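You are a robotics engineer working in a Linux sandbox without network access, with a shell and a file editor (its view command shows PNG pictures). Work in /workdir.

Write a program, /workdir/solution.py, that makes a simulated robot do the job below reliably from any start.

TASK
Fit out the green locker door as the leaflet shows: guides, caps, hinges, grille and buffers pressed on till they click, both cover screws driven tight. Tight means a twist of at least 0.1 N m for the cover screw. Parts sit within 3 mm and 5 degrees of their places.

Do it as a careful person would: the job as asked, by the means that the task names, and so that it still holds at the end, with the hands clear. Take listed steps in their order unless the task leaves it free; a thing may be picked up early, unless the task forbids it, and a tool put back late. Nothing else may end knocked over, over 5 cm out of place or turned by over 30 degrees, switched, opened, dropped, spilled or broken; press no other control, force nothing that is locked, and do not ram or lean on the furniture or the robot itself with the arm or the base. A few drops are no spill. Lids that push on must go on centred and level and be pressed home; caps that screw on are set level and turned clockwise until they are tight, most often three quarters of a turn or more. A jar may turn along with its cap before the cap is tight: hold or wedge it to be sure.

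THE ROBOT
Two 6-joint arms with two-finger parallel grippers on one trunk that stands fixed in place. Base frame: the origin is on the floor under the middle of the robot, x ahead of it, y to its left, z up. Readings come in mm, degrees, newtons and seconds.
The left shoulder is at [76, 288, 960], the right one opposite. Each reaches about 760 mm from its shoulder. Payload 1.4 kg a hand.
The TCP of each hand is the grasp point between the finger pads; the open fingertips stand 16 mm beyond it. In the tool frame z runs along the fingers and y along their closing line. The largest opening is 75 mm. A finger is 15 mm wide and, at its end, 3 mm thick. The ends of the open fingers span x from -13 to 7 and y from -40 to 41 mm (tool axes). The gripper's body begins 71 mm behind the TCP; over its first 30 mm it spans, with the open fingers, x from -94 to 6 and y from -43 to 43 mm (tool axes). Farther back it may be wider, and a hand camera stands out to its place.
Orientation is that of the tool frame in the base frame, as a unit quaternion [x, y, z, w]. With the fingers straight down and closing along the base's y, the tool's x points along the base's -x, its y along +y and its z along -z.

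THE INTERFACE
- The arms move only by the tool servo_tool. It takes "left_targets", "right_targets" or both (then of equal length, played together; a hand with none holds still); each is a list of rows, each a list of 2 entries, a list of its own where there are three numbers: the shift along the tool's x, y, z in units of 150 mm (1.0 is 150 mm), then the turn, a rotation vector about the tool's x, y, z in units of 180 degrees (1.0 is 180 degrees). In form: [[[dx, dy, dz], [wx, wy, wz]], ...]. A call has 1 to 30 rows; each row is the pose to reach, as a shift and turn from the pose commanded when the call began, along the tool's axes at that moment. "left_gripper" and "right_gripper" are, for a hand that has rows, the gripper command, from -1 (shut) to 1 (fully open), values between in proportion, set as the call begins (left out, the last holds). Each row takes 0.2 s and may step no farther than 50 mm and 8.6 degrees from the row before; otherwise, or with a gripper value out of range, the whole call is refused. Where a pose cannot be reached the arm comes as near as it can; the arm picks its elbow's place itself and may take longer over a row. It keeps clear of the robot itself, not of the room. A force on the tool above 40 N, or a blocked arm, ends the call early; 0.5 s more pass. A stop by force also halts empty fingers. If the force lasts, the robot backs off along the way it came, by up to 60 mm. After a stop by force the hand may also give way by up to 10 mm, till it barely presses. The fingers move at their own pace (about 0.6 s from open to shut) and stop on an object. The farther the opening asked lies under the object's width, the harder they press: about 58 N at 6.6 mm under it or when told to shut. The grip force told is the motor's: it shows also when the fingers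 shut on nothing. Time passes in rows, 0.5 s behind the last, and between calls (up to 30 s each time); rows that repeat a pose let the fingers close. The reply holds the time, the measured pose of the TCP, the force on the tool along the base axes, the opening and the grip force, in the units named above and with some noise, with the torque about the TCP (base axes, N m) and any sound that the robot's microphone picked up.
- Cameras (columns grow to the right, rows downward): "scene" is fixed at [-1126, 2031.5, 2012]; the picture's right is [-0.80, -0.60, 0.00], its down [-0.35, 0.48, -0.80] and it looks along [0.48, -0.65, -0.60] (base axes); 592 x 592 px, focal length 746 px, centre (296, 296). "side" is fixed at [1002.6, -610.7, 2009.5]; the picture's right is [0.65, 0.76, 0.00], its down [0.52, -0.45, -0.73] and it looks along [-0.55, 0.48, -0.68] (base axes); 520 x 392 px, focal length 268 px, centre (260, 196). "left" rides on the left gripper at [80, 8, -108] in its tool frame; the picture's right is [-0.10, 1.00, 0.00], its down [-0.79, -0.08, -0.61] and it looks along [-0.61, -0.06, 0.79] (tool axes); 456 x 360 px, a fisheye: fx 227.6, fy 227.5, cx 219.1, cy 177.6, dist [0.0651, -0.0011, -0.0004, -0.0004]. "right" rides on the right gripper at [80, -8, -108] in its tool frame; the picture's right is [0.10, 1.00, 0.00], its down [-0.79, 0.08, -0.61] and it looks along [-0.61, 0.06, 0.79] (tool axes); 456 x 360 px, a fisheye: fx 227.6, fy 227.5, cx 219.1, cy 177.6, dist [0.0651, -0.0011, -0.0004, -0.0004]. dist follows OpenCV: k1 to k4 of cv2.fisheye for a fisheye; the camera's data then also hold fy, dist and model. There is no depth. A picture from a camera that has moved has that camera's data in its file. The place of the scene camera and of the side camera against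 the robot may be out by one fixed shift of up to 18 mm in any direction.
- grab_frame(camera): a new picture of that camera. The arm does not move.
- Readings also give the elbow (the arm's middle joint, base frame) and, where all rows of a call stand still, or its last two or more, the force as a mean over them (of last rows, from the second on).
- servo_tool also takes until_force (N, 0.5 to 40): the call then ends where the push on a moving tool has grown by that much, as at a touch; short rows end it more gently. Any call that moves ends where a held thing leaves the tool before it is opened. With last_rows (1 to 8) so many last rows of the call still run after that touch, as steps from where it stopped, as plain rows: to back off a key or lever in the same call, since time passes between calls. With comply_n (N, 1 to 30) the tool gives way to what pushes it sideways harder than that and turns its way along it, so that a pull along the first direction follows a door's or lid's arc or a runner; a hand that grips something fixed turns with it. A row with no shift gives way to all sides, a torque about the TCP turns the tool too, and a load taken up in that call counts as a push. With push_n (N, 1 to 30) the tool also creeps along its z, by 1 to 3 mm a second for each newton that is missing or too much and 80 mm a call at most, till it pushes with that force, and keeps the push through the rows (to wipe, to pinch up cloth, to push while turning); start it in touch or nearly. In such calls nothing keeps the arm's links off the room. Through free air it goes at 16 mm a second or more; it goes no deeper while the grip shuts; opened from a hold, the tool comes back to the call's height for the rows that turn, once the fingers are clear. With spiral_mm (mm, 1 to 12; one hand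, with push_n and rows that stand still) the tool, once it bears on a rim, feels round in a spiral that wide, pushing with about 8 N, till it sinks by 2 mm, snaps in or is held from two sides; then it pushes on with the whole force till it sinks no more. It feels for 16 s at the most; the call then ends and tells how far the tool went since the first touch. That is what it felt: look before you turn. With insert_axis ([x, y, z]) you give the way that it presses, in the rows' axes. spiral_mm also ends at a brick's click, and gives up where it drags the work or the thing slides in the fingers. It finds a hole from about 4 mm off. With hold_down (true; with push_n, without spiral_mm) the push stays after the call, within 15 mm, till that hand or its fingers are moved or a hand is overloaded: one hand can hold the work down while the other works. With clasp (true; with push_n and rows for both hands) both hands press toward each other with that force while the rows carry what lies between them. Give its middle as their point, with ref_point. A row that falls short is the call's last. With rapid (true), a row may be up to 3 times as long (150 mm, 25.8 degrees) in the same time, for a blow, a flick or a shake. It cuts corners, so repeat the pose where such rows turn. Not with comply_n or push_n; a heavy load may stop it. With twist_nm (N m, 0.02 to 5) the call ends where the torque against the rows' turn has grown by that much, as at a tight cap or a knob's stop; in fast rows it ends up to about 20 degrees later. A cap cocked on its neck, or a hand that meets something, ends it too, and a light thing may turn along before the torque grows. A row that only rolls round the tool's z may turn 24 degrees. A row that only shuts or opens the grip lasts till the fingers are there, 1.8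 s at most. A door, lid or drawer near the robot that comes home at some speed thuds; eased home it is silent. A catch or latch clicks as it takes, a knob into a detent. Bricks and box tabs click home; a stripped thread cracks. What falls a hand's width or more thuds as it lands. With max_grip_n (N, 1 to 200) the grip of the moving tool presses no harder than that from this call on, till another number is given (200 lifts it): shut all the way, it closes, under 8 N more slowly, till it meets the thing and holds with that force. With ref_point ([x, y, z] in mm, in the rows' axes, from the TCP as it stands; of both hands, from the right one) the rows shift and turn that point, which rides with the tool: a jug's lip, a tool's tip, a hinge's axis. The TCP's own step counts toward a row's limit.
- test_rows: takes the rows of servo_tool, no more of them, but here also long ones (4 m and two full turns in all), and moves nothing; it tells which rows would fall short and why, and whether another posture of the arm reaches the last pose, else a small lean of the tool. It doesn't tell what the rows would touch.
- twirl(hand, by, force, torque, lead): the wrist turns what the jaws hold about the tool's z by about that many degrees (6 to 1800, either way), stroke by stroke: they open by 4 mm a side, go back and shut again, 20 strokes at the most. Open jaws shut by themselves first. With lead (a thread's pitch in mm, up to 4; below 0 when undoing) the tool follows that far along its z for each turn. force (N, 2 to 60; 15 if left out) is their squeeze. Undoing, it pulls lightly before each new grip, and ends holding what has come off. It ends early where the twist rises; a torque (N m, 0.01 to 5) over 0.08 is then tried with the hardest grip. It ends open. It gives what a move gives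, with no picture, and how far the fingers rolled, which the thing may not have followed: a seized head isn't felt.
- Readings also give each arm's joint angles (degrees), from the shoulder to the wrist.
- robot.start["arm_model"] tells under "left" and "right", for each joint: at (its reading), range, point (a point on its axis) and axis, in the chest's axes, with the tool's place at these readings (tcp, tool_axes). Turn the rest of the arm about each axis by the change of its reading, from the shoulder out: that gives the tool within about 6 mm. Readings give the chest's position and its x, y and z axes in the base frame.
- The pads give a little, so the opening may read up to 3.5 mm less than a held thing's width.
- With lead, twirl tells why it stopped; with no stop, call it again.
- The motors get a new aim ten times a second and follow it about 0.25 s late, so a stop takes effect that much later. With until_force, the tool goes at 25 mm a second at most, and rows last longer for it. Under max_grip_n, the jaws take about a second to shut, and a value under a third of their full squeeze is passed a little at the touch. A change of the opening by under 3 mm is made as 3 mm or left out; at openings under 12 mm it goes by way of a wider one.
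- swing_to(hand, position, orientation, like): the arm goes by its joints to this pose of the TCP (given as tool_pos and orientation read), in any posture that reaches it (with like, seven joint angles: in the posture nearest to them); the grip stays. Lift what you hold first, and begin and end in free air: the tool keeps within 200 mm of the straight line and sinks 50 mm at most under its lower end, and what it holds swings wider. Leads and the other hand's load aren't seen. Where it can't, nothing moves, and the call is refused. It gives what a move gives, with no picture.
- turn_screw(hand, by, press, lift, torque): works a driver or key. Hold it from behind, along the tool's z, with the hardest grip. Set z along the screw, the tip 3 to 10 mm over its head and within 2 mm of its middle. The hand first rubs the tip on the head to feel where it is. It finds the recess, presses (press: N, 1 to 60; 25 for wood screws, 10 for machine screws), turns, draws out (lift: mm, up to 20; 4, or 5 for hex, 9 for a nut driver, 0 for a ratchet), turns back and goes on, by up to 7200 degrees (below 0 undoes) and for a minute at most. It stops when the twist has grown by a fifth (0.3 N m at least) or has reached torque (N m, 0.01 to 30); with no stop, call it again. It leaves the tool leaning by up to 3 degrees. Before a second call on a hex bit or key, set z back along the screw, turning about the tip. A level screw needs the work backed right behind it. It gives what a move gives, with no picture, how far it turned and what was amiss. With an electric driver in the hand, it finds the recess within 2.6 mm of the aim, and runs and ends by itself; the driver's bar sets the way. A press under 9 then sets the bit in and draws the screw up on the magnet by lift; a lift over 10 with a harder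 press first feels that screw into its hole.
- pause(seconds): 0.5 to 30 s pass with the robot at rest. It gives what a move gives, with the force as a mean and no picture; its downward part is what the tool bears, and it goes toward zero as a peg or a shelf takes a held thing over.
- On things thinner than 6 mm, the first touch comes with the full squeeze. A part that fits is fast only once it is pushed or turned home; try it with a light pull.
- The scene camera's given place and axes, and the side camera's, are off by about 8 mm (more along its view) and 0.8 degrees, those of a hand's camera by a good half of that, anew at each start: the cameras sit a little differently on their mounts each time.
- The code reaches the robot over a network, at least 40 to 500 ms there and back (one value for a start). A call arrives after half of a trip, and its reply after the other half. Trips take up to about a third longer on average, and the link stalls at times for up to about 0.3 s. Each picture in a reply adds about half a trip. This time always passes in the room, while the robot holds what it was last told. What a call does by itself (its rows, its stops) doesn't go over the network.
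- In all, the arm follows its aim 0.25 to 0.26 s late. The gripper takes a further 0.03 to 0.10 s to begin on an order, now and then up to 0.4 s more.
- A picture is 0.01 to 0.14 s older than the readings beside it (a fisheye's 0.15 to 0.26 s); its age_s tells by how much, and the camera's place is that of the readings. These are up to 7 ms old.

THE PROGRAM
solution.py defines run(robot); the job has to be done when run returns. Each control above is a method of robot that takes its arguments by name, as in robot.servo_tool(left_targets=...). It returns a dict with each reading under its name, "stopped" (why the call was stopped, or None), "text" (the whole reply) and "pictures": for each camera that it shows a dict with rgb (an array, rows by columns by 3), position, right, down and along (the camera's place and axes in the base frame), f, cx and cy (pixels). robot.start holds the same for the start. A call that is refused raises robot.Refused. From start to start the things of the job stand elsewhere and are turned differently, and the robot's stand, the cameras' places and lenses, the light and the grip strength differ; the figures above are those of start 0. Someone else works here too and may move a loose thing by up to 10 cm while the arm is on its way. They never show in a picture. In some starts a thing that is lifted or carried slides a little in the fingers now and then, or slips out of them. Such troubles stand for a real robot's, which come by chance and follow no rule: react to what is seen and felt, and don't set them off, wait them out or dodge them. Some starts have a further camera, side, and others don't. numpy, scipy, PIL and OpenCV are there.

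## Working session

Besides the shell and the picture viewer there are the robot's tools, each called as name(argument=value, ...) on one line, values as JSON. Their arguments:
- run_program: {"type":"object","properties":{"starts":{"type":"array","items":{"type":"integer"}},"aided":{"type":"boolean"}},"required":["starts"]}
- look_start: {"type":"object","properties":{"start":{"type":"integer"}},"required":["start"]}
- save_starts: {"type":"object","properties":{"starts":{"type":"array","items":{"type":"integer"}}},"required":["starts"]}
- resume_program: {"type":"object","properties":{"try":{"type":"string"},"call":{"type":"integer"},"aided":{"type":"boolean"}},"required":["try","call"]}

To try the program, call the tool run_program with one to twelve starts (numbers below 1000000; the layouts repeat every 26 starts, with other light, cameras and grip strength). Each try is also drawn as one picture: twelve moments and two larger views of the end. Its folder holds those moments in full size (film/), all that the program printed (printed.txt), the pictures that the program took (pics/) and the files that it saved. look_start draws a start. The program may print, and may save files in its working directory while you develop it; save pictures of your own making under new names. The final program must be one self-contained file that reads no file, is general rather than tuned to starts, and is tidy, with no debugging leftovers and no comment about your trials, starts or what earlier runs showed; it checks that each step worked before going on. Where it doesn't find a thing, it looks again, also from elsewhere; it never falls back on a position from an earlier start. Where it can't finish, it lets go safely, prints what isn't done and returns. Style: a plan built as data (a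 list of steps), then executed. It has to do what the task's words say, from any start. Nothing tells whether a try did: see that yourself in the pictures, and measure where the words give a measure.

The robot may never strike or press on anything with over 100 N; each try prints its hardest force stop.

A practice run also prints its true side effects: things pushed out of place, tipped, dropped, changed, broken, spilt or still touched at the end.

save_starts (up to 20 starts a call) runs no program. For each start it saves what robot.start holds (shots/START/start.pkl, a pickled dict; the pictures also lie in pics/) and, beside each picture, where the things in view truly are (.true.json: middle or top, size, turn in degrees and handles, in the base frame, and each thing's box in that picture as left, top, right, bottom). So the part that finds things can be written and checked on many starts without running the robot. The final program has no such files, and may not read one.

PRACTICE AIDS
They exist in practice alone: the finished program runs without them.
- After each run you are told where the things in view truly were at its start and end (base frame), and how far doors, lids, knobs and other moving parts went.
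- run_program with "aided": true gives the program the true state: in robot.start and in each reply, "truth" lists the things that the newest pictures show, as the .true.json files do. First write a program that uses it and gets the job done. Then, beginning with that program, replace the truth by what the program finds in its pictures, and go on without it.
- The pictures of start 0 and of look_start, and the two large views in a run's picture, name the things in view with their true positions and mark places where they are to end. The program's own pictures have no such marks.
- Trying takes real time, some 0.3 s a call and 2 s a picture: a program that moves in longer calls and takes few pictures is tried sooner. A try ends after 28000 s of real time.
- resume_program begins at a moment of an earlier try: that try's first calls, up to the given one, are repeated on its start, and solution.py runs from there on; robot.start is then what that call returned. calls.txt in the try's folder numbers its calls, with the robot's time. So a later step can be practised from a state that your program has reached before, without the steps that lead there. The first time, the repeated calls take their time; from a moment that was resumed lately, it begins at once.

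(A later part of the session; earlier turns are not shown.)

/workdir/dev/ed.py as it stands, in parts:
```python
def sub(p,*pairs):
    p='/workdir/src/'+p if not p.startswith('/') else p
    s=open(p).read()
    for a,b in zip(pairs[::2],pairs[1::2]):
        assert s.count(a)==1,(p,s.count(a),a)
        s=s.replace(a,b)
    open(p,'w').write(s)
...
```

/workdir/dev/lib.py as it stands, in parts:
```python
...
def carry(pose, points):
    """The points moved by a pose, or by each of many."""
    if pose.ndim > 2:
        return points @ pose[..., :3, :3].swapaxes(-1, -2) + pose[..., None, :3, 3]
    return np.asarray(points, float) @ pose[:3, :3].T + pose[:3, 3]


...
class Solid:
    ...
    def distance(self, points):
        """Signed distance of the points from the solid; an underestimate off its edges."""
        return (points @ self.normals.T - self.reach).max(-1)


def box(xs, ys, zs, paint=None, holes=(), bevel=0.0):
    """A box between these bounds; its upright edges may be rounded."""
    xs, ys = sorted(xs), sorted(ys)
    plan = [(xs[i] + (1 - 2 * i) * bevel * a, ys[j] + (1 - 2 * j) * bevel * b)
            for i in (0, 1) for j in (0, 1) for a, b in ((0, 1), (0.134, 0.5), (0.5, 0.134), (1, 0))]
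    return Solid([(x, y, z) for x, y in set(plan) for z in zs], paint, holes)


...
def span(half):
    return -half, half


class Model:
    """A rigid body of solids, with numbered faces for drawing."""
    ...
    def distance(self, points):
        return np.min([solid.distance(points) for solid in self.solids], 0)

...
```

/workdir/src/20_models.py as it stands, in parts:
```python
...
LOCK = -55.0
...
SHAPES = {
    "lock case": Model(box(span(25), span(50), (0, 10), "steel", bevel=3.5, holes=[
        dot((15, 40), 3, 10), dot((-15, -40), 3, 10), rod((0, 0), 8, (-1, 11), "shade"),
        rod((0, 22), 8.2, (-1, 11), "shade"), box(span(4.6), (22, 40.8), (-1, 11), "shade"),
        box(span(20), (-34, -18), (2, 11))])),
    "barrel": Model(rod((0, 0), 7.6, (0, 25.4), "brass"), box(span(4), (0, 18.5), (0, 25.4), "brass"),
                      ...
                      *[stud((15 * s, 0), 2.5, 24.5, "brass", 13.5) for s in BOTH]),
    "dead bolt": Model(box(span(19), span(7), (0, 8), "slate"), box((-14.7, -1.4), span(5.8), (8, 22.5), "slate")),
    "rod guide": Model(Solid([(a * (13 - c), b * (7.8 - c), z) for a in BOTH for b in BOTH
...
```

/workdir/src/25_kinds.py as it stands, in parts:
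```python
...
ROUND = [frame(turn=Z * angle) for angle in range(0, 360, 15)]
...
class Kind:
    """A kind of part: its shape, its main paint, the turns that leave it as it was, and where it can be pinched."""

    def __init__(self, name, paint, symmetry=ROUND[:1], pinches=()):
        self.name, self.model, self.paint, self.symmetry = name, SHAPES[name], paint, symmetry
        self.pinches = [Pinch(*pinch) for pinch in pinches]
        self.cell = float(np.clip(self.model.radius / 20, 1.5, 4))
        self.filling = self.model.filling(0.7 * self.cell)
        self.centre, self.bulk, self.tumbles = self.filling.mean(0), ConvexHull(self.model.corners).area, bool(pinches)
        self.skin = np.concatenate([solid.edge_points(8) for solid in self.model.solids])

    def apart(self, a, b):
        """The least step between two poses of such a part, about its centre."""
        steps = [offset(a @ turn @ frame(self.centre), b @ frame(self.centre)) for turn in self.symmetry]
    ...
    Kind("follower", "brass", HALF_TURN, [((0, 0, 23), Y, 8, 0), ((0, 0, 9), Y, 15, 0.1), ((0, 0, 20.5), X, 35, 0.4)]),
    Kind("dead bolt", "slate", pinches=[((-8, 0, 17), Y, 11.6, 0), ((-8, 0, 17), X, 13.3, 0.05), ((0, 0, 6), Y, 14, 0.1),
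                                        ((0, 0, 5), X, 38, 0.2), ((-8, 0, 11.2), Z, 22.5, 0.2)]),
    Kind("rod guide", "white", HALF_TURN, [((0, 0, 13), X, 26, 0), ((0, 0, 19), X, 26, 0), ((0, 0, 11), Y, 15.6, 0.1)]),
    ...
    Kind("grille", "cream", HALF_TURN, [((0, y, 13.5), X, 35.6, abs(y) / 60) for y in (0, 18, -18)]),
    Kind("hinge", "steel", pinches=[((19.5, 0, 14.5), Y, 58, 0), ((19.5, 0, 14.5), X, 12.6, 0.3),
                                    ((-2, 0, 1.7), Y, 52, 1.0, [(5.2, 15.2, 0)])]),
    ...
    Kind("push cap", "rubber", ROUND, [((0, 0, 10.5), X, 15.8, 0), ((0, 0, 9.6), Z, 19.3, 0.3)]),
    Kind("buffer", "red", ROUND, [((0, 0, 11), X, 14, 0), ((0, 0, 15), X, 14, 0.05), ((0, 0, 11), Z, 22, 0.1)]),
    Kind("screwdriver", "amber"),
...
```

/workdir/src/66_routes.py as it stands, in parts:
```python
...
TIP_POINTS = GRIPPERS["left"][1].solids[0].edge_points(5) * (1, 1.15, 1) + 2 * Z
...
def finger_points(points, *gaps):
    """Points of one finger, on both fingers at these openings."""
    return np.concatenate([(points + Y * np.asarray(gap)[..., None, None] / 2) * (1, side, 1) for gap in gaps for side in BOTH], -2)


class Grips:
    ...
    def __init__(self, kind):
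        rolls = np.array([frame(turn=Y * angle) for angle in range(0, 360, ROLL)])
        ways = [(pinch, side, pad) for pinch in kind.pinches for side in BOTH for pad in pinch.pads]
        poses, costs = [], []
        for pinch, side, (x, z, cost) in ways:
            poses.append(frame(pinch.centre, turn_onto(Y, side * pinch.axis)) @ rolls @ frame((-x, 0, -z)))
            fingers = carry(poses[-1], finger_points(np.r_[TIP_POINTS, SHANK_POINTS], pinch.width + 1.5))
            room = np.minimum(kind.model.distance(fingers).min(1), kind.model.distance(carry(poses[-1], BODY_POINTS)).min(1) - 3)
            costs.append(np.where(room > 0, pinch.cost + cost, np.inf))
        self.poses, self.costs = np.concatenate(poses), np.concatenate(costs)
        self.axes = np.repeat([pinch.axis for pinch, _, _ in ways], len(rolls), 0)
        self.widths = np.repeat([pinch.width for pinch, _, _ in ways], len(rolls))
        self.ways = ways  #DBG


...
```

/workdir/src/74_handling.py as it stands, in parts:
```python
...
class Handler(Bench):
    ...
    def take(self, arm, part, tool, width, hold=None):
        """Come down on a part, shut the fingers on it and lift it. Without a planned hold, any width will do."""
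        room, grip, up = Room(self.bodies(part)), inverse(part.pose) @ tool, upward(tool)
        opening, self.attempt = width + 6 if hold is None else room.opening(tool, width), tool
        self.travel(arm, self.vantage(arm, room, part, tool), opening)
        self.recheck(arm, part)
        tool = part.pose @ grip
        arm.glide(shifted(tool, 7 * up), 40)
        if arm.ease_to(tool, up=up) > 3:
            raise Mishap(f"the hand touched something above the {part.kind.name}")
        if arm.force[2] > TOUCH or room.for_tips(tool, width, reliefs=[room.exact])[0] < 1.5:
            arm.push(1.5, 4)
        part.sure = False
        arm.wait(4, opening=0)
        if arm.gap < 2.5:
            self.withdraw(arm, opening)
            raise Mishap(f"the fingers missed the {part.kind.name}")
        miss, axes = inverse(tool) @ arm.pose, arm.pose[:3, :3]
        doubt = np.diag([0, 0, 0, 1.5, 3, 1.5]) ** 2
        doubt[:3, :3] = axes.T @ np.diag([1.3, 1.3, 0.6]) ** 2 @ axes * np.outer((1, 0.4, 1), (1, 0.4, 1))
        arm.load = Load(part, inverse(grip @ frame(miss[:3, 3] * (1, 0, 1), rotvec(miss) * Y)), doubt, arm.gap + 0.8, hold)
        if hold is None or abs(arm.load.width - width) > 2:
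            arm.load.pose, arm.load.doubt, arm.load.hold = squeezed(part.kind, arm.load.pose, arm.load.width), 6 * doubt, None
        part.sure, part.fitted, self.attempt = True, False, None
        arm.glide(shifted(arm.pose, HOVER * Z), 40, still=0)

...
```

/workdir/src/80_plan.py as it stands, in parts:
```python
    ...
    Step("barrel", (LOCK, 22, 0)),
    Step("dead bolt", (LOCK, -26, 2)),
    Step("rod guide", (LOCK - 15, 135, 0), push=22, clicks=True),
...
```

```bash
cd /workdir; cat src/64_finding.py; cat dev/dbg.py dev/wrap.py dev/build.py dev/ed.py dev/t.sh dev/h.py
```

```text
# ---------------------------------------------------------------- finding parts

LANDMARKS = [(DOOR, np.eye(4)), (BOARD, np.eye(4))]
FURNITURE = LANDMARKS + [(TABLE_TOP, np.eye(4))]
WORKTOP = (-330, -640), (330, 640)
GROUND = Relief(FURNITURE, *WORKTOP, TABLE - 1)
# A tone is the log of red over green, of blue over green and of brightness.
# Each paint has a mean tone, a spread, and a rate at which it gets warmer in the shade.
PAINTS = {name: np.array(numbers, np.float32) for name, numbers in {
    "wood": (0.15, -0.19, -0.08, 0.03, 0.04, 0.25, 0.05), "brown": (0.19, -0.19, -0.4, 0.055, 0.06, 0.45, 0.05),
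    "green": (-0.23, -0.145, -0.05, 0.04, 0.04, 0.4, 0.08), "table": (0.0, 0.0, 0.0, 0.022, 0.028, 0.27, 0.02),
    "pin": (-0.21, -0.11, -0.1, 0.08, 0.06, 0.35, 0.05), "paper": (0.03, -0.05, 0.3, 0.035, 0.045, 0.4, 0.05),
    "steel": (-0.005, 0.025, 0.28, 0.025, 0.035, 0.38, 0.06), "white": (0.025, -0.015, 0.35, 0.02, 0.03, 0.4, 0.12),
    "brass": (0.1, -0.52, -0.1, 0.09, 0.1, 0.42, 0.36), "cream": (0.055, -0.16, 0.22, 0.025, 0.04, 0.42, 0.2),
    "slate": (0.025, 0.02, -0.75, 0.055, 0.07, 0.36, 0.1), "rubber": (0.05, -0.02, -1.2, 0.065, 0.085, 0.38, 0.1),
    "red": (0.98, -0.1, -0.75, 0.12, 0.07, 0.42, 0.1), "amber": (0.5, -0.72, -0.55, 0.09, 0.2, 0.25, 0.3),
    "black": (0.07, -0.12, -0.7, 0.08, 0.14, 0.5, 0.05), "shade": (0.06, -0.08, -0.55, 0.08, 0.1, 0.55, 0.05),
    "print": (-0.02, -0.05, 0.0, 0.09, 0.07, 0.45, 0.0), "hand": (0.03, -0.04, -1.0, 0.06, 0.07, 0.35, 0.0),
    "void": (0.0, 0.0, 0.0, 0.1, 0.1, 0.6, 0.0)}.items()}
SURE, ANYTHING, SLACK, ROUGH = 2.0, 1.5, 0.9, 0.05


def likelihood(tones, paint):
    """The log of how likely these tones are for a paint."""
    red, blue, light = np.moveaxis(tones - paint[..., :3], -1, 0)
    red_spread, blue_spread, light_spread, warming = np.moveaxis(paint[..., 3:], -1, 0)
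    grain = np.clip(1 - 0.9 * light, 0.85, 2.2)
    hue = ((red + 0.4 * warming * light) / red_spread) ** 2 + ((blue - warming * light) / blue_spread) ** 2
    return (-3.5 * np.log1p((hue / grain ** 2 + (light / light_spread) ** 2) / 4)
            - np.log(red_spread * blue_spread * light_spread * grain))


def widened(mask, size):
    return cv2.dilate(mask.astype(np.uint8), np.ones((size, size))) > 0


class Evidence:
    """What a view says about things that lie there besides the known bodies."""

    def __init__(self, view, bodies):
        self.view, self.bodies = view, list(bodies)
        self.logs = np.log(view.image(1) + 12)
        self.tones = np.dstack([self.logs[..., 0] - self.logs[..., 1], self.logs[..., 2] - self.logs[..., 1], self.logs.mean(-1)])
        self.known, self.heights, self.trust = np.zeros((3, *view.blind.shape), np.float32)
        drawing = view.draw(self.bodies, None, 1, 1)
        paints = np.array(drawing.paints)
        tops = [drawing.inner((paints == name)[drawing.label]) & ~view.blind for name in ("wood", "green", "table")]
        tinted = np.concatenate([self.tones[top] - PAINTS[name][:3] for top, name in zip(tops, ("wood", "green"))])
        if len(tinted) > 2000:
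            view.arm.cast = np.median(tinted, 0)
        self.tones -= view.arm.cast
        self.expect(drawing, np.ones(view.blind.shape, bool))
        for top, name, level, tight in zip(tops, ("wood", "green", "table"), (0, FLOOR, TABLE),
                                           ((0.03, 0.035, 0.08), (0.03, 0.03, 0.08), (0.02, 0.025, 0.045))):
            flat = top & (np.abs(self.heights - level) < 0.1) & (self.trust == 1)
            bare = self.open_ground(flat) if name == "table" else flat
            lighter = (self.tones - self.smooth(bare, PAINTS[name][:3], PAINTS[name][3:6]))[flat]
            shaded = np.maximum(self.known[flat] - np.where(lighter[:, 2] > 0, 2.5, 1), ANYTHING)
            self.known[flat] = np.maximum(likelihood(lighter, np.r_[0, 0, 0, tight, 0]), shaded)

    def expect(self, drawing, mask):
        """Take what a drawing shows at these pixels as known."""
        area, label = drawing.area, drawing.inner(drawing.label)
        names, paint = np.unique(drawing.paints, return_inverse=True)
        known, square = np.full(label.shape, ANYTHING, np.float32), np.ones((3, 3))
        for index in np.unique(paint[label]):
            mine = widened(paint[label] == index, 3)
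            known[mine] = np.maximum(known[mine], likelihood(self.tones[area][mine], PAINTS[names[index]]))
        edges = cv2.morphologyEx(drawing.group[label].astype(np.float32), cv2.MORPH_GRADIENT, square) > 0
        trust = np.where(edges, 0.5, 1) * ~self.view.blind[area] * (label > 0)
        heights = self.view.camera[2, 3] + drawing.inner(np.tensordot(self.view.camera[2, :3], drawing.rays, 1) / drawing.nearness)
        for old, new in ((self.known, known), (self.trust, trust), (self.heights, heights)):
            old[area][mask] = new[mask]

    def add(self, body):
        drawing = self.view.draw([body] + self.bodies, self.view.window(*body, 3), 1, 1)
        mine = widened(drawing.inner(drawing.owner[drawing.label] == 0), 3)
        self.expect(drawing, mine)
        self.trust[drawing.area][mine] *= 0.3
        self.bodies.append(body)

    def open_ground(self, flat):
        """The wide stretches of a flat top that no sharp edge fences off."""
        slope = np.hypot(*np.gradient(cv2.GaussianBlur(self.tones[..., 2], (0, 0), 1.2)))
        calm = cv2.erode((flat & (slope < 0.02)).astype(np.uint8), np.ones((3, 3)))
        _, patch, sizes, _ = cv2.connectedComponentsWithStats(calm, connectivity=4)
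        return (calm > 0) & (sizes[patch, cv2.CC_STAT_AREA] > 0.3 * sizes[1:, cv2.CC_STAT_AREA].max(initial=0))

    def smooth(self, flat, mean, spread):
        """The tone of a flat top around each pixel, with its soft shadows but without what lies on it."""
        tones, flat = self.tones[1::4, 1::4], flat[1::4, 1::4]
        local = np.broadcast_to(mean, tones.shape)
        for width, share in ((10, 1), (5, 0.6), (2.5, 0.4), (1.5, 0.25)):
            weight = flat * np.exp(-0.5 * (((tones - local) / (spread * (1, 1, share))) ** 2).sum(-1))
            sums = cv2.GaussianBlur(np.dstack([(tones - local) * weight[..., None], weight]).astype(np.float32), (0, 0), width)
            local = local + sums[..., :3] / (sums[..., 3:] + 0.03)
        return cv2.resize(local, self.tones.shape[1::-1])

    def odds(self, paint, top):
        """For each pixel, the odds that this paint shows there on something no higher than the top."""
        odds = np.clip(likelihood(self.tones, PAINTS[paint]) - self.known, -SURE, SURE) * self.trust
        odds[(odds < 0) & (self.heights > top + 8)] *= 0.3
        return odds

    def colours(self, body, paint):
        """How much better the colours are explained with this body, the pixels that it takes, and how dark its holes are."""
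        drawing = self.view.draw([body] + self.bodies, self.view.window(*body, 5), 1, 1)
        label = drawing.inner(drawing.label)
        mine = drawing.owner[label] == 0
        tones, trust, known = (values[drawing.area] for values in (self.tones, self.trust, self.known))
        inside = np.tanh((likelihood(tones[mine], np.array([PAINTS[name] for name in drawing.paints])[label[mine]]) - known[mine]) / (2 * SURE))
        ring = widened(mine, 9) & ~widened(mine, 3)
        around = np.tanh((likelihood(tones[ring], PAINTS[paint]) - known[ring]) / (2 * SURE))
        pits = mine & (np.array(drawing.paints) == "black")[label] & (trust > 0)
        rims = mine & widened(pits, 5) & ~pits
        depth = np.tanh((tones[rims, 2].mean() - tones[pits, 2].mean() - 0.17) / 0.15) if rims.any() else 0
        return inside @ trust[mine] - np.maximum(around - 0.2, 0) @ trust[ring], trust[mine].sum(), depth * min(pits.sum(), 40) ** 0.5

    def edges(self, body):
        """How much better the edges are explained with this body, and the tiles that its edges cross."""
        window = self.view.window(*body, 2)
        drawing, empty = self.view.draw([body] + self.bodies, window), self.view.draw(self.bodies, window)
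        crossed = drawing.by_tile(sum(drawing.inner(border) for border in drawing.borders([0])))
        chosen = np.nonzero((crossed > 0) & (drawing.by_tile(self.view.blind[drawing.area]) < 0.5))
        if not len(chosen[0]):
            return 0.0, 0
        image = 60 * self.logs
        return (empty.misfit(image, chosen) - drawing.misfit(image, chosen)).sum(), len(chosen[0])


def paint_plans(evidence, paints, grid):
    """For each paint, how well the views agree on it just above each cell of the ground."""
    best = -np.inf
    for height in (4, 14):
        level, total = np.dstack([grid[..., :2], np.minimum(GROUND.at(grid), FLOOR) + height]), 0
        for each in evidence:
            total += each.view.plan(np.dstack([~each.view.blind * np.float32(1)] + [each.odds(paint, height) for paint in paints]), level)
        best = np.maximum(best, total[..., 1:] / (total[..., :1] + 4))
    return dict(zip(paints, np.moveaxis(np.maximum(best, -0.2), -1, 0)))


def likely_spots(kind, plan, grid, count):
    """The peaks of a paint's plan, at the size of this kind of part."""
    width, spots = np.median(kind.model.high - kind.model.low), []
    plan = cv2.GaussianBlur(plan, (0, 0), np.clip(width / 4, 2.5, 10) / (grid[1, 0, 0] - grid[0, 0, 0]))
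    while len(spots) < count and plan.max() > 0.02:
        spots.append(grid[np.unravel_index(plan.argmax(), plan.shape)])
        plan[np.linalg.norm(grid - spots[-1], axis=-1) < np.clip(kind.model.radius * 0.9, 18, 45)] = 0
    return spots


def best_views(evidence, points, count):
    """The views that show the points largest, from different sides if they can."""
    middle, chosen = points.mean(0), []
    worth = {each: each.view.sees(points).mean() / np.linalg.norm(each.view.camera[:3, 3] - middle) ** 2 for each in evidence}
    while len(chosen) < count and max(worth.values()) > 0:
        chosen.append(max(worth, key=worth.get))
        for each in worth:
            apart = angle_between(each.view.camera[:3, 3] - middle, chosen[-1].view.camera[:3, 3] - middle)
            worth[each] *= (each is not chosen[-1]) * min(1, 0.4 + apart / 40)
    return chosen


def laid(kind, pose, spot):
    """The pose shifted so that the part lies on the furniture with its centre over the spot."""
    pose = shifted(pose, (spot - carry(pose, kind.centre)) * (1, 1, 0))
    return shifted(pose, -Z * GROUND.clearance(carry(pose, kind.filling)))


def outlines(kind, evidence, poses, spot, reach):
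    """For each pose, the shift within reach at which the part's outline best covers its paint, and how well."""
    cell, level = kind.cell, np.clip(GROUND.at(spot), TABLE, FLOOR)
    half, slide = int((kind.model.radius * 1.15 + 25) / cell), int(reach / cell)
    grid = level_grid(spot - (half + slide) * cell, spot + (half + slide + 0.5) * cell, cell, level)
    plans = np.dstack([each.view.plan(each.odds(kind.paint, level), grid) for each in evidence])
    plans = np.maximum(plans, plans / 2).astype(np.float32)
    worth = np.array([SURE * each.view.plan(each.trust, grid[half:, half:][:2 * slide + 2, :2 * slide + 2]).mean() + 0.1 for each in evidence])
    eyes = np.array([each.view.camera[:3, 3] for each in evidence], np.float32)[:, None]
    found = []
    for pose in poses:
        points = carry(pose, kind.filling).astype(np.float32)
        cast = eyes[..., :2] + (points[:, :2] - eyes[..., :2]) * (eyes[..., 2:] - level) / np.maximum(eyes[..., 2:] - points[:, 2:], 20)
        cells = np.clip((cast - spot[:2]) / cell + half + 0.5, 0, 2 * half).astype(int)
        low, high = cells.min((0, 1)), cells.max((0, 1)) + 1
        outline = np.zeros((*(high - low), len(eyes)), np.float32)
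        outline[cells[..., 0] - low[0], cells[..., 1] - low[1], np.arange(len(eyes))[:, None]] = 1
        scores = cv2.matchTemplate(plans[low[0]:high[0] + 2 * slide, low[1]:high[1] + 2 * slide], outline, cv2.TM_CCORR)
        shift = (np.array(np.unravel_index(scores.argmax(), scores.shape)) - slide) * cell
        found.append((scores.max(), shifted(pose, (*shift, 0)), scores.max() / (outline.sum((0, 1)) @ worth)))
    return sorted(found, key=first, reverse=True)


def rough_poses(kind, evidence, spot, count):
    """The most promising poses of a part near a spot."""
    radius = kind.model.radius
    step, rests = np.degrees(2.6 * kind.cell / radius), kind.rests[:1 if radius > 70 else None]
    poses = [laid(kind, pose, spot) for rest, _ in rests for pose in kind.headings(rest, step * 1.5)]
    found = outlines(kind, evidence, poses, spot, max(14, radius * 0.9))
    log("      rough", kind.name, spot, "%.2f" % found[0][2])  #DBG
    if found[0][2] < ROUGH:
        return []
    spot = carry(found[0][1], kind.centre) * (1, 1, 0)
    poses = [pose for rest, _ in kind.rests for pose in kind.headings(rest, step)]
    if radius > 40:
        axis = np.argmax(kind.model.high - kind.model.low)
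        poses = [pose for pose in poses if any(abs(pose[:3, axis] @ other[:3, axis]) > np.cos(np.radians(2 * step)) for _, other, _ in found[:6])]
    around = np.array([X, Y, -X, -Y])
    slope = (GROUND.at(spot + around * radius * 0.8) > TABLE + 1) @ around
    if slope.any() and kind.tumbles:
        leans = (20, 40) if radius < 30 else (np.degrees(6 / radius), np.degrees(13 / radius))
        poses += [frame(turn=np.cross(unit(slope), Z) * lean) @ pose for lean in leans for pose in poses]
    chosen = []
    for _, pose, _ in outlines(kind, evidence, [laid(kind, pose, spot) for pose in poses], spot, 10):
        if len(chosen) < count and all(np.linalg.norm(kind.apart(pose, other)[3:]) > 35 for other in chosen):
            chosen.append(pose)
    return chosen


def judged(kind, pose, evidence):
    """The part at this pose, with how much of the views it explains and how well."""
    colours, pixels, holes = np.sum([each.colours((kind.model, pose), kind.paint) for each in evidence], 0)
    edges, tiles = np.sum([each.edges((kind.model, pose)) for each in evidence], 0)
    sharpness = edges / (tiles + 2)
    part = Part(kind, pose, colours / 30 + edges + holes, min(2 * colours / (pixels + 20) + SLACK, sharpness), sharpness)
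    part.info = "%d/%.2f/%.2f" % (part.score, 2 * colours / (pixels + 20), edges / (tiles + 2))  #DBG
    return part


def refined(kind, pose, evidence, scales, level=False, freedom=1.0):
    """The part near this pose that fits the views; a level one only slides and turns about the upright."""
    turn = min(12, 300 / kind.model.radius)
    prior = np.array([6, 6, 4, turn, turn, turn]) * freedom * ((1, 1, 0.1 / freedom, 0.01, 0.01, 1) if level else 1)
    others = {each.view: each.bodies for each in evidence}
    part = judged(kind, fit_body(kind.model, pose, list(others), others.get, prior, scales), evidence)
    part.level = level
    return part


def rested(kind, pose):
    """The pose to which a part would sink and tip on the furniture."""
    leans = np.mgrid[-4:5, -4:5, 0:1].reshape(3, -1).T
    centre = carry(pose, kind.centre)
    for step in (4, 0.9, 0.2):
        turns = Rotation.from_rotvec(leans * step, degrees=True).as_matrix()
        sinks = GROUND.clearance((carry(pose, kind.filling) - centre) @ turns.swapaxes(1, 2) + centre)
        pose = nudged(pose, np.r_[0, 0, 0, leans[np.argmax(sinks - 1e-4 * np.abs(leans).sum(1))] * step], centre)
    return laid(kind, pose, centre)


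def settled(part, evidence):
    """The part in the nearest pose in which it would lie still on the furniture, if the views allow that."""
    other = part
    for _ in range(2):
        other = refined(part.kind, rested(part.kind, other.pose), evidence, (1,), True)
    return other if other.score > 0.87 * part.score else part


def ranked(parts):
    return sorted(parts, key=lambda part: -part.score)


def find_near(kind, evidence, spot):
    """The best account of a part of this kind near the spot, or None."""
    radius = kind.model.radius
    around = np.array([X, Y, -X, -Y, 0 * Z]) * min(radius, 80) * 0.6
    evidence = best_views(evidence, spot + around + np.clip(GROUND.at(spot), TABLE, FLOOR) * Z, 4)
    if not evidence:
        return None
    parts = ranked(refined(kind, pose, evidence, (2, 2, 1)) for pose in rough_poses(kind, evidence, spot, 6 if radius < 45 else 3))
    if not parts or parts[0].merit < 0.3:
        return None
    parts = ranked(refined(kind, part.pose, evidence, (2, 1, 1)) for part in parts[:2])
    parts = ranked(parts + [refined(kind, pose, evidence, (2, 1, 1)) for pose in kind.twins(parts[0].pose)])
    parts.insert(0, settled(parts[0], evidence))
    log("   ", kind.name, parts[0].centre.round(), parts[0].level, *["%s t%d" % (p.info, angle_between(p.pose[:3, 2], Z)) for p in parts])  #DBG
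    return parts[0]


def overlap(a, b):
    """The share of the smaller of two parts that lies within the other."""
    small, large = sorted((a, b), key=lambda part: part.kind.model.radius)
    return np.mean(large.kind.model.distance(carry(inverse(large.pose) @ small.pose, small.kind.filling[::5])) < 1)


def find_leaflet(evidence):
    """The leaflet: roughly from what hides the table, then from its white margin."""
    kind, grid = KINDS["leaflet"], level_grid((BOARD.high[0] + 24, -600), (330, 600), 6, TABLE)
    plan = sum(each.view.plan(np.clip(7.5 - each.known, -SURE, SURE) * each.trust, grid) for each in evidence)
    plan /= sum(each.view.plan(each.trust, grid) for each in evidence) + 1
    pose = best_rectangle(plan, grid, (0, -215), (120, 215), range(-20, 21, 2))[1]
    views = [each.view for each in best_views(evidence, carry(pose, kind.filling[::50]), 6)]
    slope = unit((145, 0, 261))
    edge = np.array([4 * Z + y * Y for y in range(-200, 201, 25)] + [4 * Z + up * slope + side * 210 * Y for side in BOTH for up in range(10, 130, 15)])
    inward = np.where(edge[:, 2:] > 4, -np.sign(edge[:, 1:2]) * Y, slope)
    for reach, cell, inset in ((10, 8, 7), (4, 2.5, 4)):
        steps = np.mgrid[-reach:reach + 1, -reach:reach + 1, -5:6].reshape(3, -1).T * (cell, cell, cell / 7)
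        poses = np.array([nudged(pose, np.r_[x, y, 0, 0, 0, turn]) for x, y, turn in steps])
        contrast = 0
        for view in views:
            light = np.where(view.blind, np.nan, np.log(view.image(1).sum(-1) + 30))
            inside, outside = (map_coordinates(light, view.project(carry(poses, edge + side * inset * inward)).T[::-1], order=0, cval=np.nan) for side in BOTH)
            contrast += np.nansum(np.clip(inside - outside, -0.2, 0.2), 0)
        pose = poses[contrast.argmax()]
    return Part(kind, pose)


def find_parts(evidence, names, closer, low=WORKTOP[0], high=WORKTOP[1], plain=0.9):
    """Yields as many of the named parts as the views show, the plainest first. Each one becomes known to the evidence.

    closer(spot) gives more evidence on a doubtful find."""
    found, tried, names, grid = [], [], list(names), level_grid(low, high, 3, 0)
    taken = Relief([body for body in evidence[0].bodies if body[0] not in (DOOR, BOARD, TABLE_TOP)], *WORKTOP, -np.inf, 3)

    def account(kind, spot):
        for other, place, part in tried:
            if other is kind and np.linalg.norm(place - spot) < 8:
                return part
        tried.append([kind, spot, find_near(kind, evidence, spot)])
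        return tried[-1][2]

    def believed(part):
        rivals = [account(kind, part.centre * (1, 1, 0)) for kind in map(KINDS.get, sorted(set(names)))
                  if kind.bulk > part.kind.bulk and likelihood(PAINTS[part.kind.paint][:3], PAINTS[kind.paint]) > 3]
        part = ranked([part] + [rival for rival in rivals if rival and rival.merit > 0.9 and overlap(rival, part) > 0.3])[0]
        if part.merit > 1.25 or not part.kind.tumbles:
            return part
        more = closer(part.centre)
        evidence.extend(more)
        better = find_near(part.kind, evidence, part.centre * (1, 1, 0)) if more else part
        for entry in tried:
            entry[2] = better if entry[2] is part else entry[2]
        return better if better and better.merit > plain else None

    for count, least in ((2, 1.4), (5, 1.25), (6, 0.9), (10, 0.5)):
        plans = paint_plans(evidence, sorted({KINDS[name].paint for name in names}), grid) if names else {}
        for kind in sorted((KINDS[name] for name in names), key=lambda kind: -kind.bulk):
            if kind.name not in names or (count < 6 and kind.model.radius < 13 and len(set(names)) > 1):
                continue
            free = (GROUND.at(grid) >= TABLE) & np.isinf(taken.grown(3).at(grid))
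            offers = []
            for spot in likely_spots(kind, plans[kind.paint] * free, grid, count):
                part = account(kind, spot)
                if part and part.merit > least and all(overlap(part, other) < 0.15 for other in found):
                    offers.append(part)
                    if part.merit > 1.4:
                        break
            part = next(filter(None, map(believed, sorted(offers, key=lambda part: -part.merit)[:3])), None)
            if part:
                found.append(part)
                names.remove(part.kind.name)
                tried = [each for each in tried if np.linalg.norm((each[1] - part.centre)[:2]) > part.kind.model.radius + 20]
                log("found", part.kind.name, part.centre.round(), part.info, part.level)  #DBG
                taken.add(*part.body)
                for each in evidence:
                    each.add(part.body)
                yield part
import numpy as np,time
np.set_printoptions(precision=1,suppress=True,linewidth=200)
LOG=None;T0=time.time()
SKIP=('left_','right_','chest','head','time_s','left joints','right joints')
def log(*a,**k):
    global LOG
    if LOG is None: LOG=open('trace.txt','w')
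    print(*a,file=LOG,flush=True,**k)
def extra(r): return ' | '.join(l for l in r['text'].split('\n') if l and not l.startswith(SKIP+('stop',)))
def trace(arm,rows,options):
    r=arm.reply;h=arm.hand
    log('%6.1f'%r['time_s'],h[0],len(rows),{k.split('_',1)[1] if k.startswith(h) else k:np.round(v,2).tolist() for k,v in options.items() if k!='insert_axis'},arm.pose[:3,3],'F',arm.force,'Mz',r[h+'_ft_torque'][2],'gap',arm.gap,r[h+'_grip_force'],(r['stopped'] or '')[:110],extra(r))
N=[0]
def show(bench,view,part,tag):
    import cv2,lib,os
    from shape import overlay
    os.makedirs('o',exist_ok=True);N[0]+=1
    eye=lib.inverse(view.camera);c=view.project(part.centre);h=max(28,min(150,part.kind.model.radius*1.3*228/np.linalg.norm(view.camera[:3,3]-part.centre)))
    B=[part.body]+lib.FURNITURE+lib.gripper_bodies(view.arm.hand,view.pose,view.gap)+[p.body for p in bench.parts if p.fitted and p.kind is not part.kind]
    im=overlay(view.lens,view.image(1),[(m,eye@T) for m,T in B],(c-h,c+h),max(1,int(round(130/h))),[0,1],gamma=.9)
    cv2.putText(im,'%d %s'%(N[0],tag),(2,12),0,.45,(0,255,255),1)
    cv2.imwrite('o/%03d%s.png'%(N[0],tag),im);log('   pic',N[0],'call',getattr(bench.robot,'n',0))
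def describe(R,hold,tool):
    if hold is None: return ''
    G=len(R.grips.poses);g=hold%G;W=R.grips.ways[g//72]
    return '%s p%d pad%d pitch%d sl%d'%('lr'[hold//G],[p is W[0] for p in R.kind.pinches].index(True),list(W[0].pads).index(W[2]),np.degrees(np.arctan2(-tool[2,0],-tool[2,2])),np.degrees(np.arcsin(tool[2,1])))
class Counted:
    def __init__(s,robot,n=0): s.r=robot;s.n=n;s.start=robot.start;s.Refused=robot.Refused;s.truth={}
    def __getattr__(s,k):
        f=getattr(s.r,k)
        def g(**kw):
            r=f(**kw);s.n+=1;return r
        return g
def kind_named(n):
    import lib;return lib.KINDS[n]
def save(f,name,k):
    import pickle,copyreg,lib
    copyreg.pickle(lib.Kind,lambda k:(kind_named,(k.name,)))
    R=f.robot;T=[a.lens.tables for a in f.arms];f.robot=None
    for a in f.arms: a.robot=None;a.lens.tables={}
    pickle.dump((f,k,R.n),open(name,'wb'));f.robot=R
    for a,t in zip(f.arms,T): a.robot=R;a.lens.tables=t
def dev_run(robot,steps=None,resume=None,goon=True):
    import lib,pickle,traceback
    if resume:
        f,k0,n=pickle.load(open(resume,'rb'));f.robot=R=Counted(robot,n)
        for a in f.arms: a.robot=R;a.read(robot.start)
    else:
        R=Counted(robot);f=lib.Fitter(R);k0=0;f.survey()
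        log('# surveyed',len(f.parts),'real %.0f cpu %.0f'%(time.time()-T0,time.process_time()))
    bad=[]
    for k,st in enumerate(lib.PLAN):
        if k<k0 or (steps is not None and k not in steps): continue
        save(f,'state%02d.pkl'%k,k);log('# %d %s %s call %d real %.0f cpu %.0f'%(k,st.action,st.name,R.n,time.time()-T0,time.process_time()))
        try: getattr(f,st.action)(st)
        except Exception as e:
            log('# FAILED',traceback.format_exc() if not isinstance(e,lib.Trouble) else e);bad.append('%d %s'%(k,e))
            try: f.finish()
            except Exception: log(traceback.format_exc())
            if not goon or len(bad)>3: break
    f.finish();save(f,'state99.pkl',99);log('# end real %.0f cpu %.0f'%(time.time()-T0,time.process_time()));print('failed:',bad)
import sys; sys.path.insert(0,'/workdir/dev')
import lib,dbg
def run(robot):
    dbg.dev_run(robot)
import glob,sys,re
def build(final=False):
    text=''.join(open(f).read() for f in sorted(glob.glob('/workdir/src/[0-9]*.py')))
    if final: text=''.join(l for l in text.splitlines(True) if '#DBG' not in l)
    return text
if __name__=='__main__':
    open('/workdir/dev/lib.py','w').write(build())
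    if 'dbg' in sys.argv: open('/workdir/solution.py','w').write(build())
    if 'final' in sys.argv: open('/workdir/solution.py','w').write(build(True))
def sub(p,*pairs):
    p='/workdir/src/'+p if not p.startswith('/') else p
    s=open(p).read()
    for a,b in zip(pairs[::2],pairs[1::2]):
        assert s.count(a)==1,(p,s.count(a),a)
        s=s.replace(a,b)
    open(p,'w').write(s)
def between(p,a,b,new):
    p='/workdir/src/'+p
    s=open(p).read();i=s.index(a);j=s.index(b,i) if b else len(s)
    open(p,'w').write(s[:i]+new+s[j:])
# t.sh RUNDIR FROM TO : the steps' log without the routine lines
sed -n "/^# ${2:-0} /,/^# ${3:-end} /p" /workdir/runs/$1*/trace.txt | grep -v -E -e "^ *[0-9.]+ [lr] [0-9]+ \{(.gripper.: -?[0-9.]+)?\} .*[0-9] +$" -e '   way [0-9]+ 0$' -e '      rough' ${X:+-e "$X"} | sed -e 's/  */ /g' -e 's/\[ /[/g' -e "s/'//g" -e 's/stopped in row [0-9]* ([a-z]* hand): //' -e 's/; the commanded pose is now.* the [a-z]* tool went/ went/' -e 's/ Mz [-0-9.]* gap \([0-9.]*\) [0-9.]*/ g\1/' -e 's/np.float64//g' -e 's/push_n: //' -e 's/ call [0-9]*$//' | uniq | awk '/^ pic/{printf " p%s",$2;next}{printf "\n%s",substr($0,1,'${W:-150}')}'
import sys,re,glob
# per step: list of heights after each push(1) and inspect results
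for run in sys.argv[1:]:
  for d in sorted(glob.glob('/workdir/runs/%s*'%run)):
    print('==',d[-12:])
    L=open(d+'/trace.txt').read().split('\n');out='';prev=''
    for l in L:
        if l.startswith('# '): out+='\n'+' '.join(l.split()[1:5]).replace(' fit','').replace(' call','')+':'
        elif l.startswith('  height') and "'push_n': 1.0" in prev:
            v=[float(x) for x in re.findall(r'-?[\d.]+',l)];out+=' (%.0f,%.0f|%.1f)'%tuple(v[:3])
        elif l.startswith('  inspect'):
            v=[float(x) for x in re.findall(r'-?[\d.]+',l.split('[')[1].split(']')[0])];out+=' %s z%.1f'%(l.split()[1][0],v[2])
        elif 'snap' in l: out+=' snap'
        elif 'spiral' in l: out+=' S'
        elif 'MISHAP' in l: out+=' M'
        elif l.startswith('  press'): out+=' P'
        prev=l
    print('\n'.join(x[:150] for x in out.split('\n') if not x.endswith(':') and x))
```

```bash
cd /workdir; for d in runs/027_*; do grep '^# ' $d/trace.txt | tail -n 4 | cut -c1-100; done; grep '^# ' runs/027_start9/trace.txt | cut -c1-70 | head -24; cat dev/pl.py; ls /tmp/fp*.pkl
```

```text
# FAILED the buffer does not go home
# 21 fit buffer call 1558 real 2277 cpu 287
# FAILED the buffer does not go home
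# end real 2597 cpu 337
# 20 fit buffer call 1296 real 1991 cpu 284
# FAILED the buffer does not go home
# 21 fit buffer call 1639 real 2436 cpu 351
# end real 2594 cpu 376
# FAILED the buffer does not go home
# 21 fit buffer call 1617 real 2397 cpu 287
# FAILED the buffer does not go home
# end real 2747 cpu 328
# 20 fit buffer call 1447 real 1997 cpu 325
# 21 fit buffer call 1514 real 2077 cpu 345
# FAILED the buffer does not go home
# end real 2363 cpu 381
# surveyed 21 real 245 cpu 111
# 0 gather far parts call 66 real 245 cpu 111
# 1 fit lock case call 86 real 269 cpu 119
# 2 fit follower call 113 real 296 cpu 122
# 3 fit barrel call 135 real 315 cpu 125
# 4 fit dead bolt call 193 real 369 cpu 133
# 5 fit rod guide call 264 real 447 cpu 145
# 6 fit rod guide call 314 real 509 cpu 158
# 7 fit latch rod call 379 real 599 cpu 183
# 8 fit latch rod call 480 real 744 cpu 192
# 9 fit lock cover call 571 real 852 cpu 212
# 10 fit cover screw call 597 real 880 cpu 215
# 11 fit cover screw call 646 real 950 cpu 224
# 12 drive cover screw call 709 real 1038 cpu 239
# 13 drive cover screw call 838 real 1266 cpu 243
# 14 fit grille call 968 real 1496 cpu 248
# 15 fit hinge call 995 real 1526 cpu 250
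# 16 fit hinge call 1049 real 1581 cpu 258
# 17 fit stiffener call 1122 real 1671 cpu 274
# 18 fit push cap call 1349 real 1893 cpu 307
# 19 fit push cap call 1398 real 1947 cpu 318
# 20 fit buffer call 1447 real 1997 cpu 325
# 21 fit buffer call 1514 real 2077 cpu 345
# FAILED the buffer does not go home
from sv import *
import sys,time
def desc(arms,R,hold,tool): return dbg.describe(R,hold,tool)
for s in sys.argv[1:]:
    A,V,T=load(s);P=[Part(KINDS[n],p) for n,p,_,_ in pickle.load(open(f'/tmp/fp{s}.pkl','rb'))]
    E=[Evidence(v,FURNITURE) for v in V if not setattr(v.arm,'cast',np.array([0,-.06,4.8],np.float32))];P.append(find_leaflet(E));del E
    print('==',s,inverse(A[0].base)[:3,3].round());legs=0
    for st in PLAN[1:]:
        if st.action!='fit': continue
        t=time.time();best=None
        for p in [p for p in P if p.kind.name==st.name and not p.fitted]:
            R=Routes(p.kind,st.goals(),A,Room([q.body for q in P if q is not p]));b=R.best_pick(p.pose)
            if best is None or b[0]<best[0][0]: best=b,p,R
        if best is None: print(st.name,'absent');continue
        (c,hold,tool),p,R=best;out=[]
        for k in range(6):
            if np.isinf(c): out.append('NO ROUTE seat%.1f at %s'%(R.ends.costs.min(initial=99),p.centre.round()));t1=time.time();g=rough_grips(p,A,R.room);out.append('rough %.0fs '%(time.time()-t1)+(' '.join('%.1f p%d r%d gap%d'%(c,np.degrees(np.arcsin(-T[2,0])),np.degrees(np.arcsin(T[2,1])),gap) for c,a,T,gap in g[:1])));break
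            out.append(desc(A,R,hold,tool));pose,goal=R.best_place(hold);legs+=1
            out[-1]+='>%d'%np.degrees(np.arctan2(-(pose@R.grips.poses[hold%len(R.grips.poses)])[2,0],-(pose@R.grips.poses[hold%len(R.grips.poses)])[2,2]))
            if goal is not None: out[-1]+=' goal%d'%goal;break
            out[-1]+=' @%d,%d'%tuple(pose[:2,3]);_,hold,tool=R.best_pick(rested(p.kind,pose));c=c if np.isfinite(_) else _
        print('%-11s %.1f %.0fs'%(st.name,c,time.time()-t),' | '.join(out),flush=True)
        p.pose,p.fitted=st.seat,True
    print('legs',legs)
/tmp/fp26.pkl
/tmp/fp27.pkl
/tmp/fp29.pkl
/tmp/fp33.pkl
/tmp/fp36.pkl
/tmp/fp38.pkl
/tmp/fp41.pkl
/tmp/fp45.pkl
/tmp/fp46.pkl
/tmp/fp47.pkl
/tmp/fp48.pkl
/tmp/fp63.pkl
```

```bash
cd /workdir/dev; cat > e1.py <<'EOF'
from ed import sub, between
sub('20_models.py',
 '''Model(box(span(19), span(7), (0, 8), "slate"), box((-14.7, -1.4), span(5.8), (8, 22.5), "slate"))''',
 '''Model(box(span(19), span(7), (0, 8.8), "slate"), box((-14.7, -1.4), span(5.8), (8.8, 23.5), "slate"))''',
 'box(span(20), (-34, -18), (2, 11))', 'box(span(20), (-34, -18), (1.2, 11))')
sub('25_kinds.py',
 '''[((-8, 0, 17), Y, 11.6, 0), ((-8, 0, 17), X, 13.3, 0.05), ((0, 0, 6), Y, 14, 0.1),
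                                        ((0, 0, 5), X, 38, 0.2), ((-8, 0, 11.2), Z, 22.5, 0.2)]''',
 '''[((-8, 0, 18), Y, 11.6, 0), ((-8, 0, 18), X, 13.3, 0.05), ((0, 0, 6.5), Y, 14, 0.1),
                                        ((0, 0, 5.5), X, 38, 0.2), ((-8, 0, 11.7), Z, 23.5, 0.2)]''',
 '''[((19.5, 0, 14.5), Y, 58, 0), ((19.5, 0, 14.5), X, 12.6, 0.3),''',
 '''[((14.5, 0, 19.5), Y, 58, 0), ((14.5, 0, 19.5), X, 12.6, 0.3),''',
 '''    """A kind of part: its shape, its main paint, the turns that leave it as it was, and where it can be pinched."""

    def __init__(self, name, paint, symmetry=ROUND[:1], pinches=()):
        self.name, self.model, self.paint, self.symmetry = name, SHAPES[name], paint, symmetry
''','''    """A kind of part: its shape, its main paint, the turns that leave it as it was, where it can be pinched and how far it gives there."""

    def __init__(self, name, paint, symmetry=ROUND[:1], pinches=(), give=0.8):
        self.name, self.model, self.paint, self.symmetry, self.give = name, SHAPES[name], paint, symmetry, give
''',
 '((0, 0, 11), Z, 22, 0.1)]),', '((0, 0, 11), Z, 22, 0.1)], 3.5),')
sub('66_routes.py',
 '''            costs.append(np.where(room > 0, pinch.cost + cost, np.inf))
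''','''            deeper = carry(poses[-1], finger_points(TIP_POINTS + 2.5 * Z, pinch.width + 1.5))
            costs.append(np.where(room > 0, pinch.cost + cost + 0.5 * (kind.model.distance(deeper).min(1) < 0), np.inf))
''')
sub('74_handling.py', 'doubt, arm.gap + 0.8, hold)', 'doubt, arm.gap + part.kind.give, hold)')
sub('80_plan.py', '(LOCK, -26, 2)', '(LOCK, -26, 1.3)')
EOF
python e1.py; python build.py; grep -h -A3 "^# 20 " ../runs/027_start9/trace.txt | head -0; for s in 9 8 4 7; do sed -n '/^# 20 /,$p' ../runs/027_start$s/trace.txt | grep "gripper': -1" | sed 's/.* gap //' | awk '{printf "%s ",$1}'; echo; sed -n '/^# 18 /,/^# 20 /p' ../runs/027_start$s/trace.txt | grep "gripper': -1" | sed 's/.* gap //' | awk '{printf "cap %s ",$1}'; echo; done; python pl.py 45 41 2>&1 | cut -c1-170
```

```text
10.6 10.6 12.7 10.6 10.6 10.8 10.8 10.8 10.6 10.6 10.8 10.8 10.8 10.6 10.8 10.3 10.6 10.8 
cap 14.7 cap 14.7 cap 15.0 cap 14.7 
10.4 10.2 10.2 10.2 10.4 10.4 10.2 10.6 10.2 10.2 10.2 10.4 10.2 10.6 10.2 10.4 10.6 10.4 10.6 10.2 10.2 10.6 10.2 10.4 10.4 10.2 10.2 10.2 10.2 10.4 
cap 14.6 cap 14.7 cap 14.6 
10.3 10.3 10.3 10.3 10.3 10.6 10.3 10.6 10.6 10.6 10.6 10.6 10.6 10.6 10.3 10.1 10.3 10.6 10.3 10.1 10.3 10.3 10.1 10.3 10.6 10.1 10.6 10.1 10.6 10.6 
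cap 14.9 cap 14.9 cap 14.9 
10.6 10.6 10.7 12.8 10.9 10.6 10.7 10.6 10.6 10.6 10.6 10.6 10.9 10.6 10.6 10.7 10.9 10.6 10.7 12.8 
cap 14.6 cap 14.6 cap 14.7 
== 45 [576. -60. 760.]
lock case   1.2 0s r p0 pad3 pitch39 sl0>40 goal0
follower    0.8 1s r p0 pad3 pitch35 sl0>35 goal0
barrel      0.9 1s l p0 pad2 pitch44 sl0>45 goal0
dead bolt   2.9 4s l p0 pad3 pitch39 sl0>39 @-154,222 | r p0 pad3 pitch35 sl0>35 goal0
rod guide   2.6 15s l p0 pad2 pitch0 sl0>0 @-150,340 | l p1 pad3 pitch-35 sl0>54 goal0
rod guide   4.5 7s r p0 pad4 pitch-5 sl0>-4 @-84,-272 | r p1 pad3 pitch54 sl0>-35 goal0
latch rod   4.7 1s l p1 pad3 pitch10 sl0>0 @-127,221 | l p3 pad3 pitch-4 sl0>-4 goal0
latch rod   4.9 0s l p1 pad3 pitch10 sl0>0 @-102,310 | r p3 pad4 pitch50 sl0>49 goal0
lock cover  0.0 0s r p0 pad0 pitch-5 sl0>-4 goal0
cover screw 2.6 2s r p0 pad4 pitch44 sl0>-34 goal0
cover screw inf 2s NO ROUTE seat0.3 at [-207. -200.   -7.] | rough 2s 4.2 p-24 r-28 gap19
grille      2.4 7s r p0 pad2 pitch0 sl0>0 goal6
hinge       3.5 6s r p0 pad0 pitch35 sl0>34 @-140,250 | l p0 pad3 pitch45 sl0>45 goal6
hinge       0.7 0s r p0 pad2 pitch34 sl0>35 goal0
stiffener   0.9 0s r p0 pad2 pitch-29 sl0>-30 goal1
push cap    3.2 6s r p0 pad2 pitch-10 sl0>-10 @-159,87 | l p0 pad5 pitch35 sl0>34 goal0
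push cap    0.8 0s r p0 pad3 pitch35 sl0>35 goal0
buffer      5.1 7s r p2 pad4 pitch45 sl0>45 @-139,-340 | r p1 pad3 pitch-35 sl0>54 goal0
buffer      inf 1s NO ROUTE seat0.4 at [ 112. -192.    7.] | rough 1s 0.9 p44 r0 gap19
legs 25
== 41 [492. -72. 760.]
lock case   1.0 0s l p0 pad3 pitch15 sl0>15 goal0
follower    0.7 0s l p0 pad3 pitch19 sl0>20 goal0
barrel      1.0 0s r p0 pad3 pitch45 sl0>45 goal0
dead bolt   0.8 0s l p1 pad3 pitch20 sl0>20 goal0
rod guide   1.0 11s l p1 pad3 pitch-35 sl0>54 goal0
rod guide   3.2 11s l p1 pad2 pitch-19 sl0>55 @-150,-180 | r p1 pad1 pitch0 sl0>0 goal0
latch rod   3.7 1s l p2 pad3 pitch0 sl0>0 @-127,221 | l p3 pad3 pitch0 sl0>0 goal0
latch rod   0.8 0s l p3 pad0 pitch39 sl0>40 goal0
lock cover  0.0 0s r p0 pad0 pitch0 sl0>0 goal0
cover screw 1.8 3s r p0 pad3 pitch-24 sl0>54 goal0
cover screw 2.0 3s r p0 pad4 pitch49 sl0>-30 goal0
grille      0.9 0s r p0 pad3 pitch39 sl0>40 goal0
hinge       0.2 4s r p0 pad1 pitch39 sl0>40 goal0
hinge       1.9 0s r p1 pad3 pitch-29 sl0>-30 goal0
stiffener   0.3 0s r p0 pad2 pitch9 sl0>10 goal0
push cap    1.1 0s r p0 pad3 pitch30 sl0>30 goal0
push cap    0.3 0s r p0 pad2 pitch0 sl0>0 goal0
buffer      4.1 16s r p0 pad3 pitch15 sl0>15 @-143,-333 | r p1 pad3 pitch-35 sl0>54 goal0
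buffer      4.4 7s r p0 pad4 pitch39 sl0>40 @-143,-333 | r p1 pad3 pitch-35 sl0>54 goal0
legs 23
```

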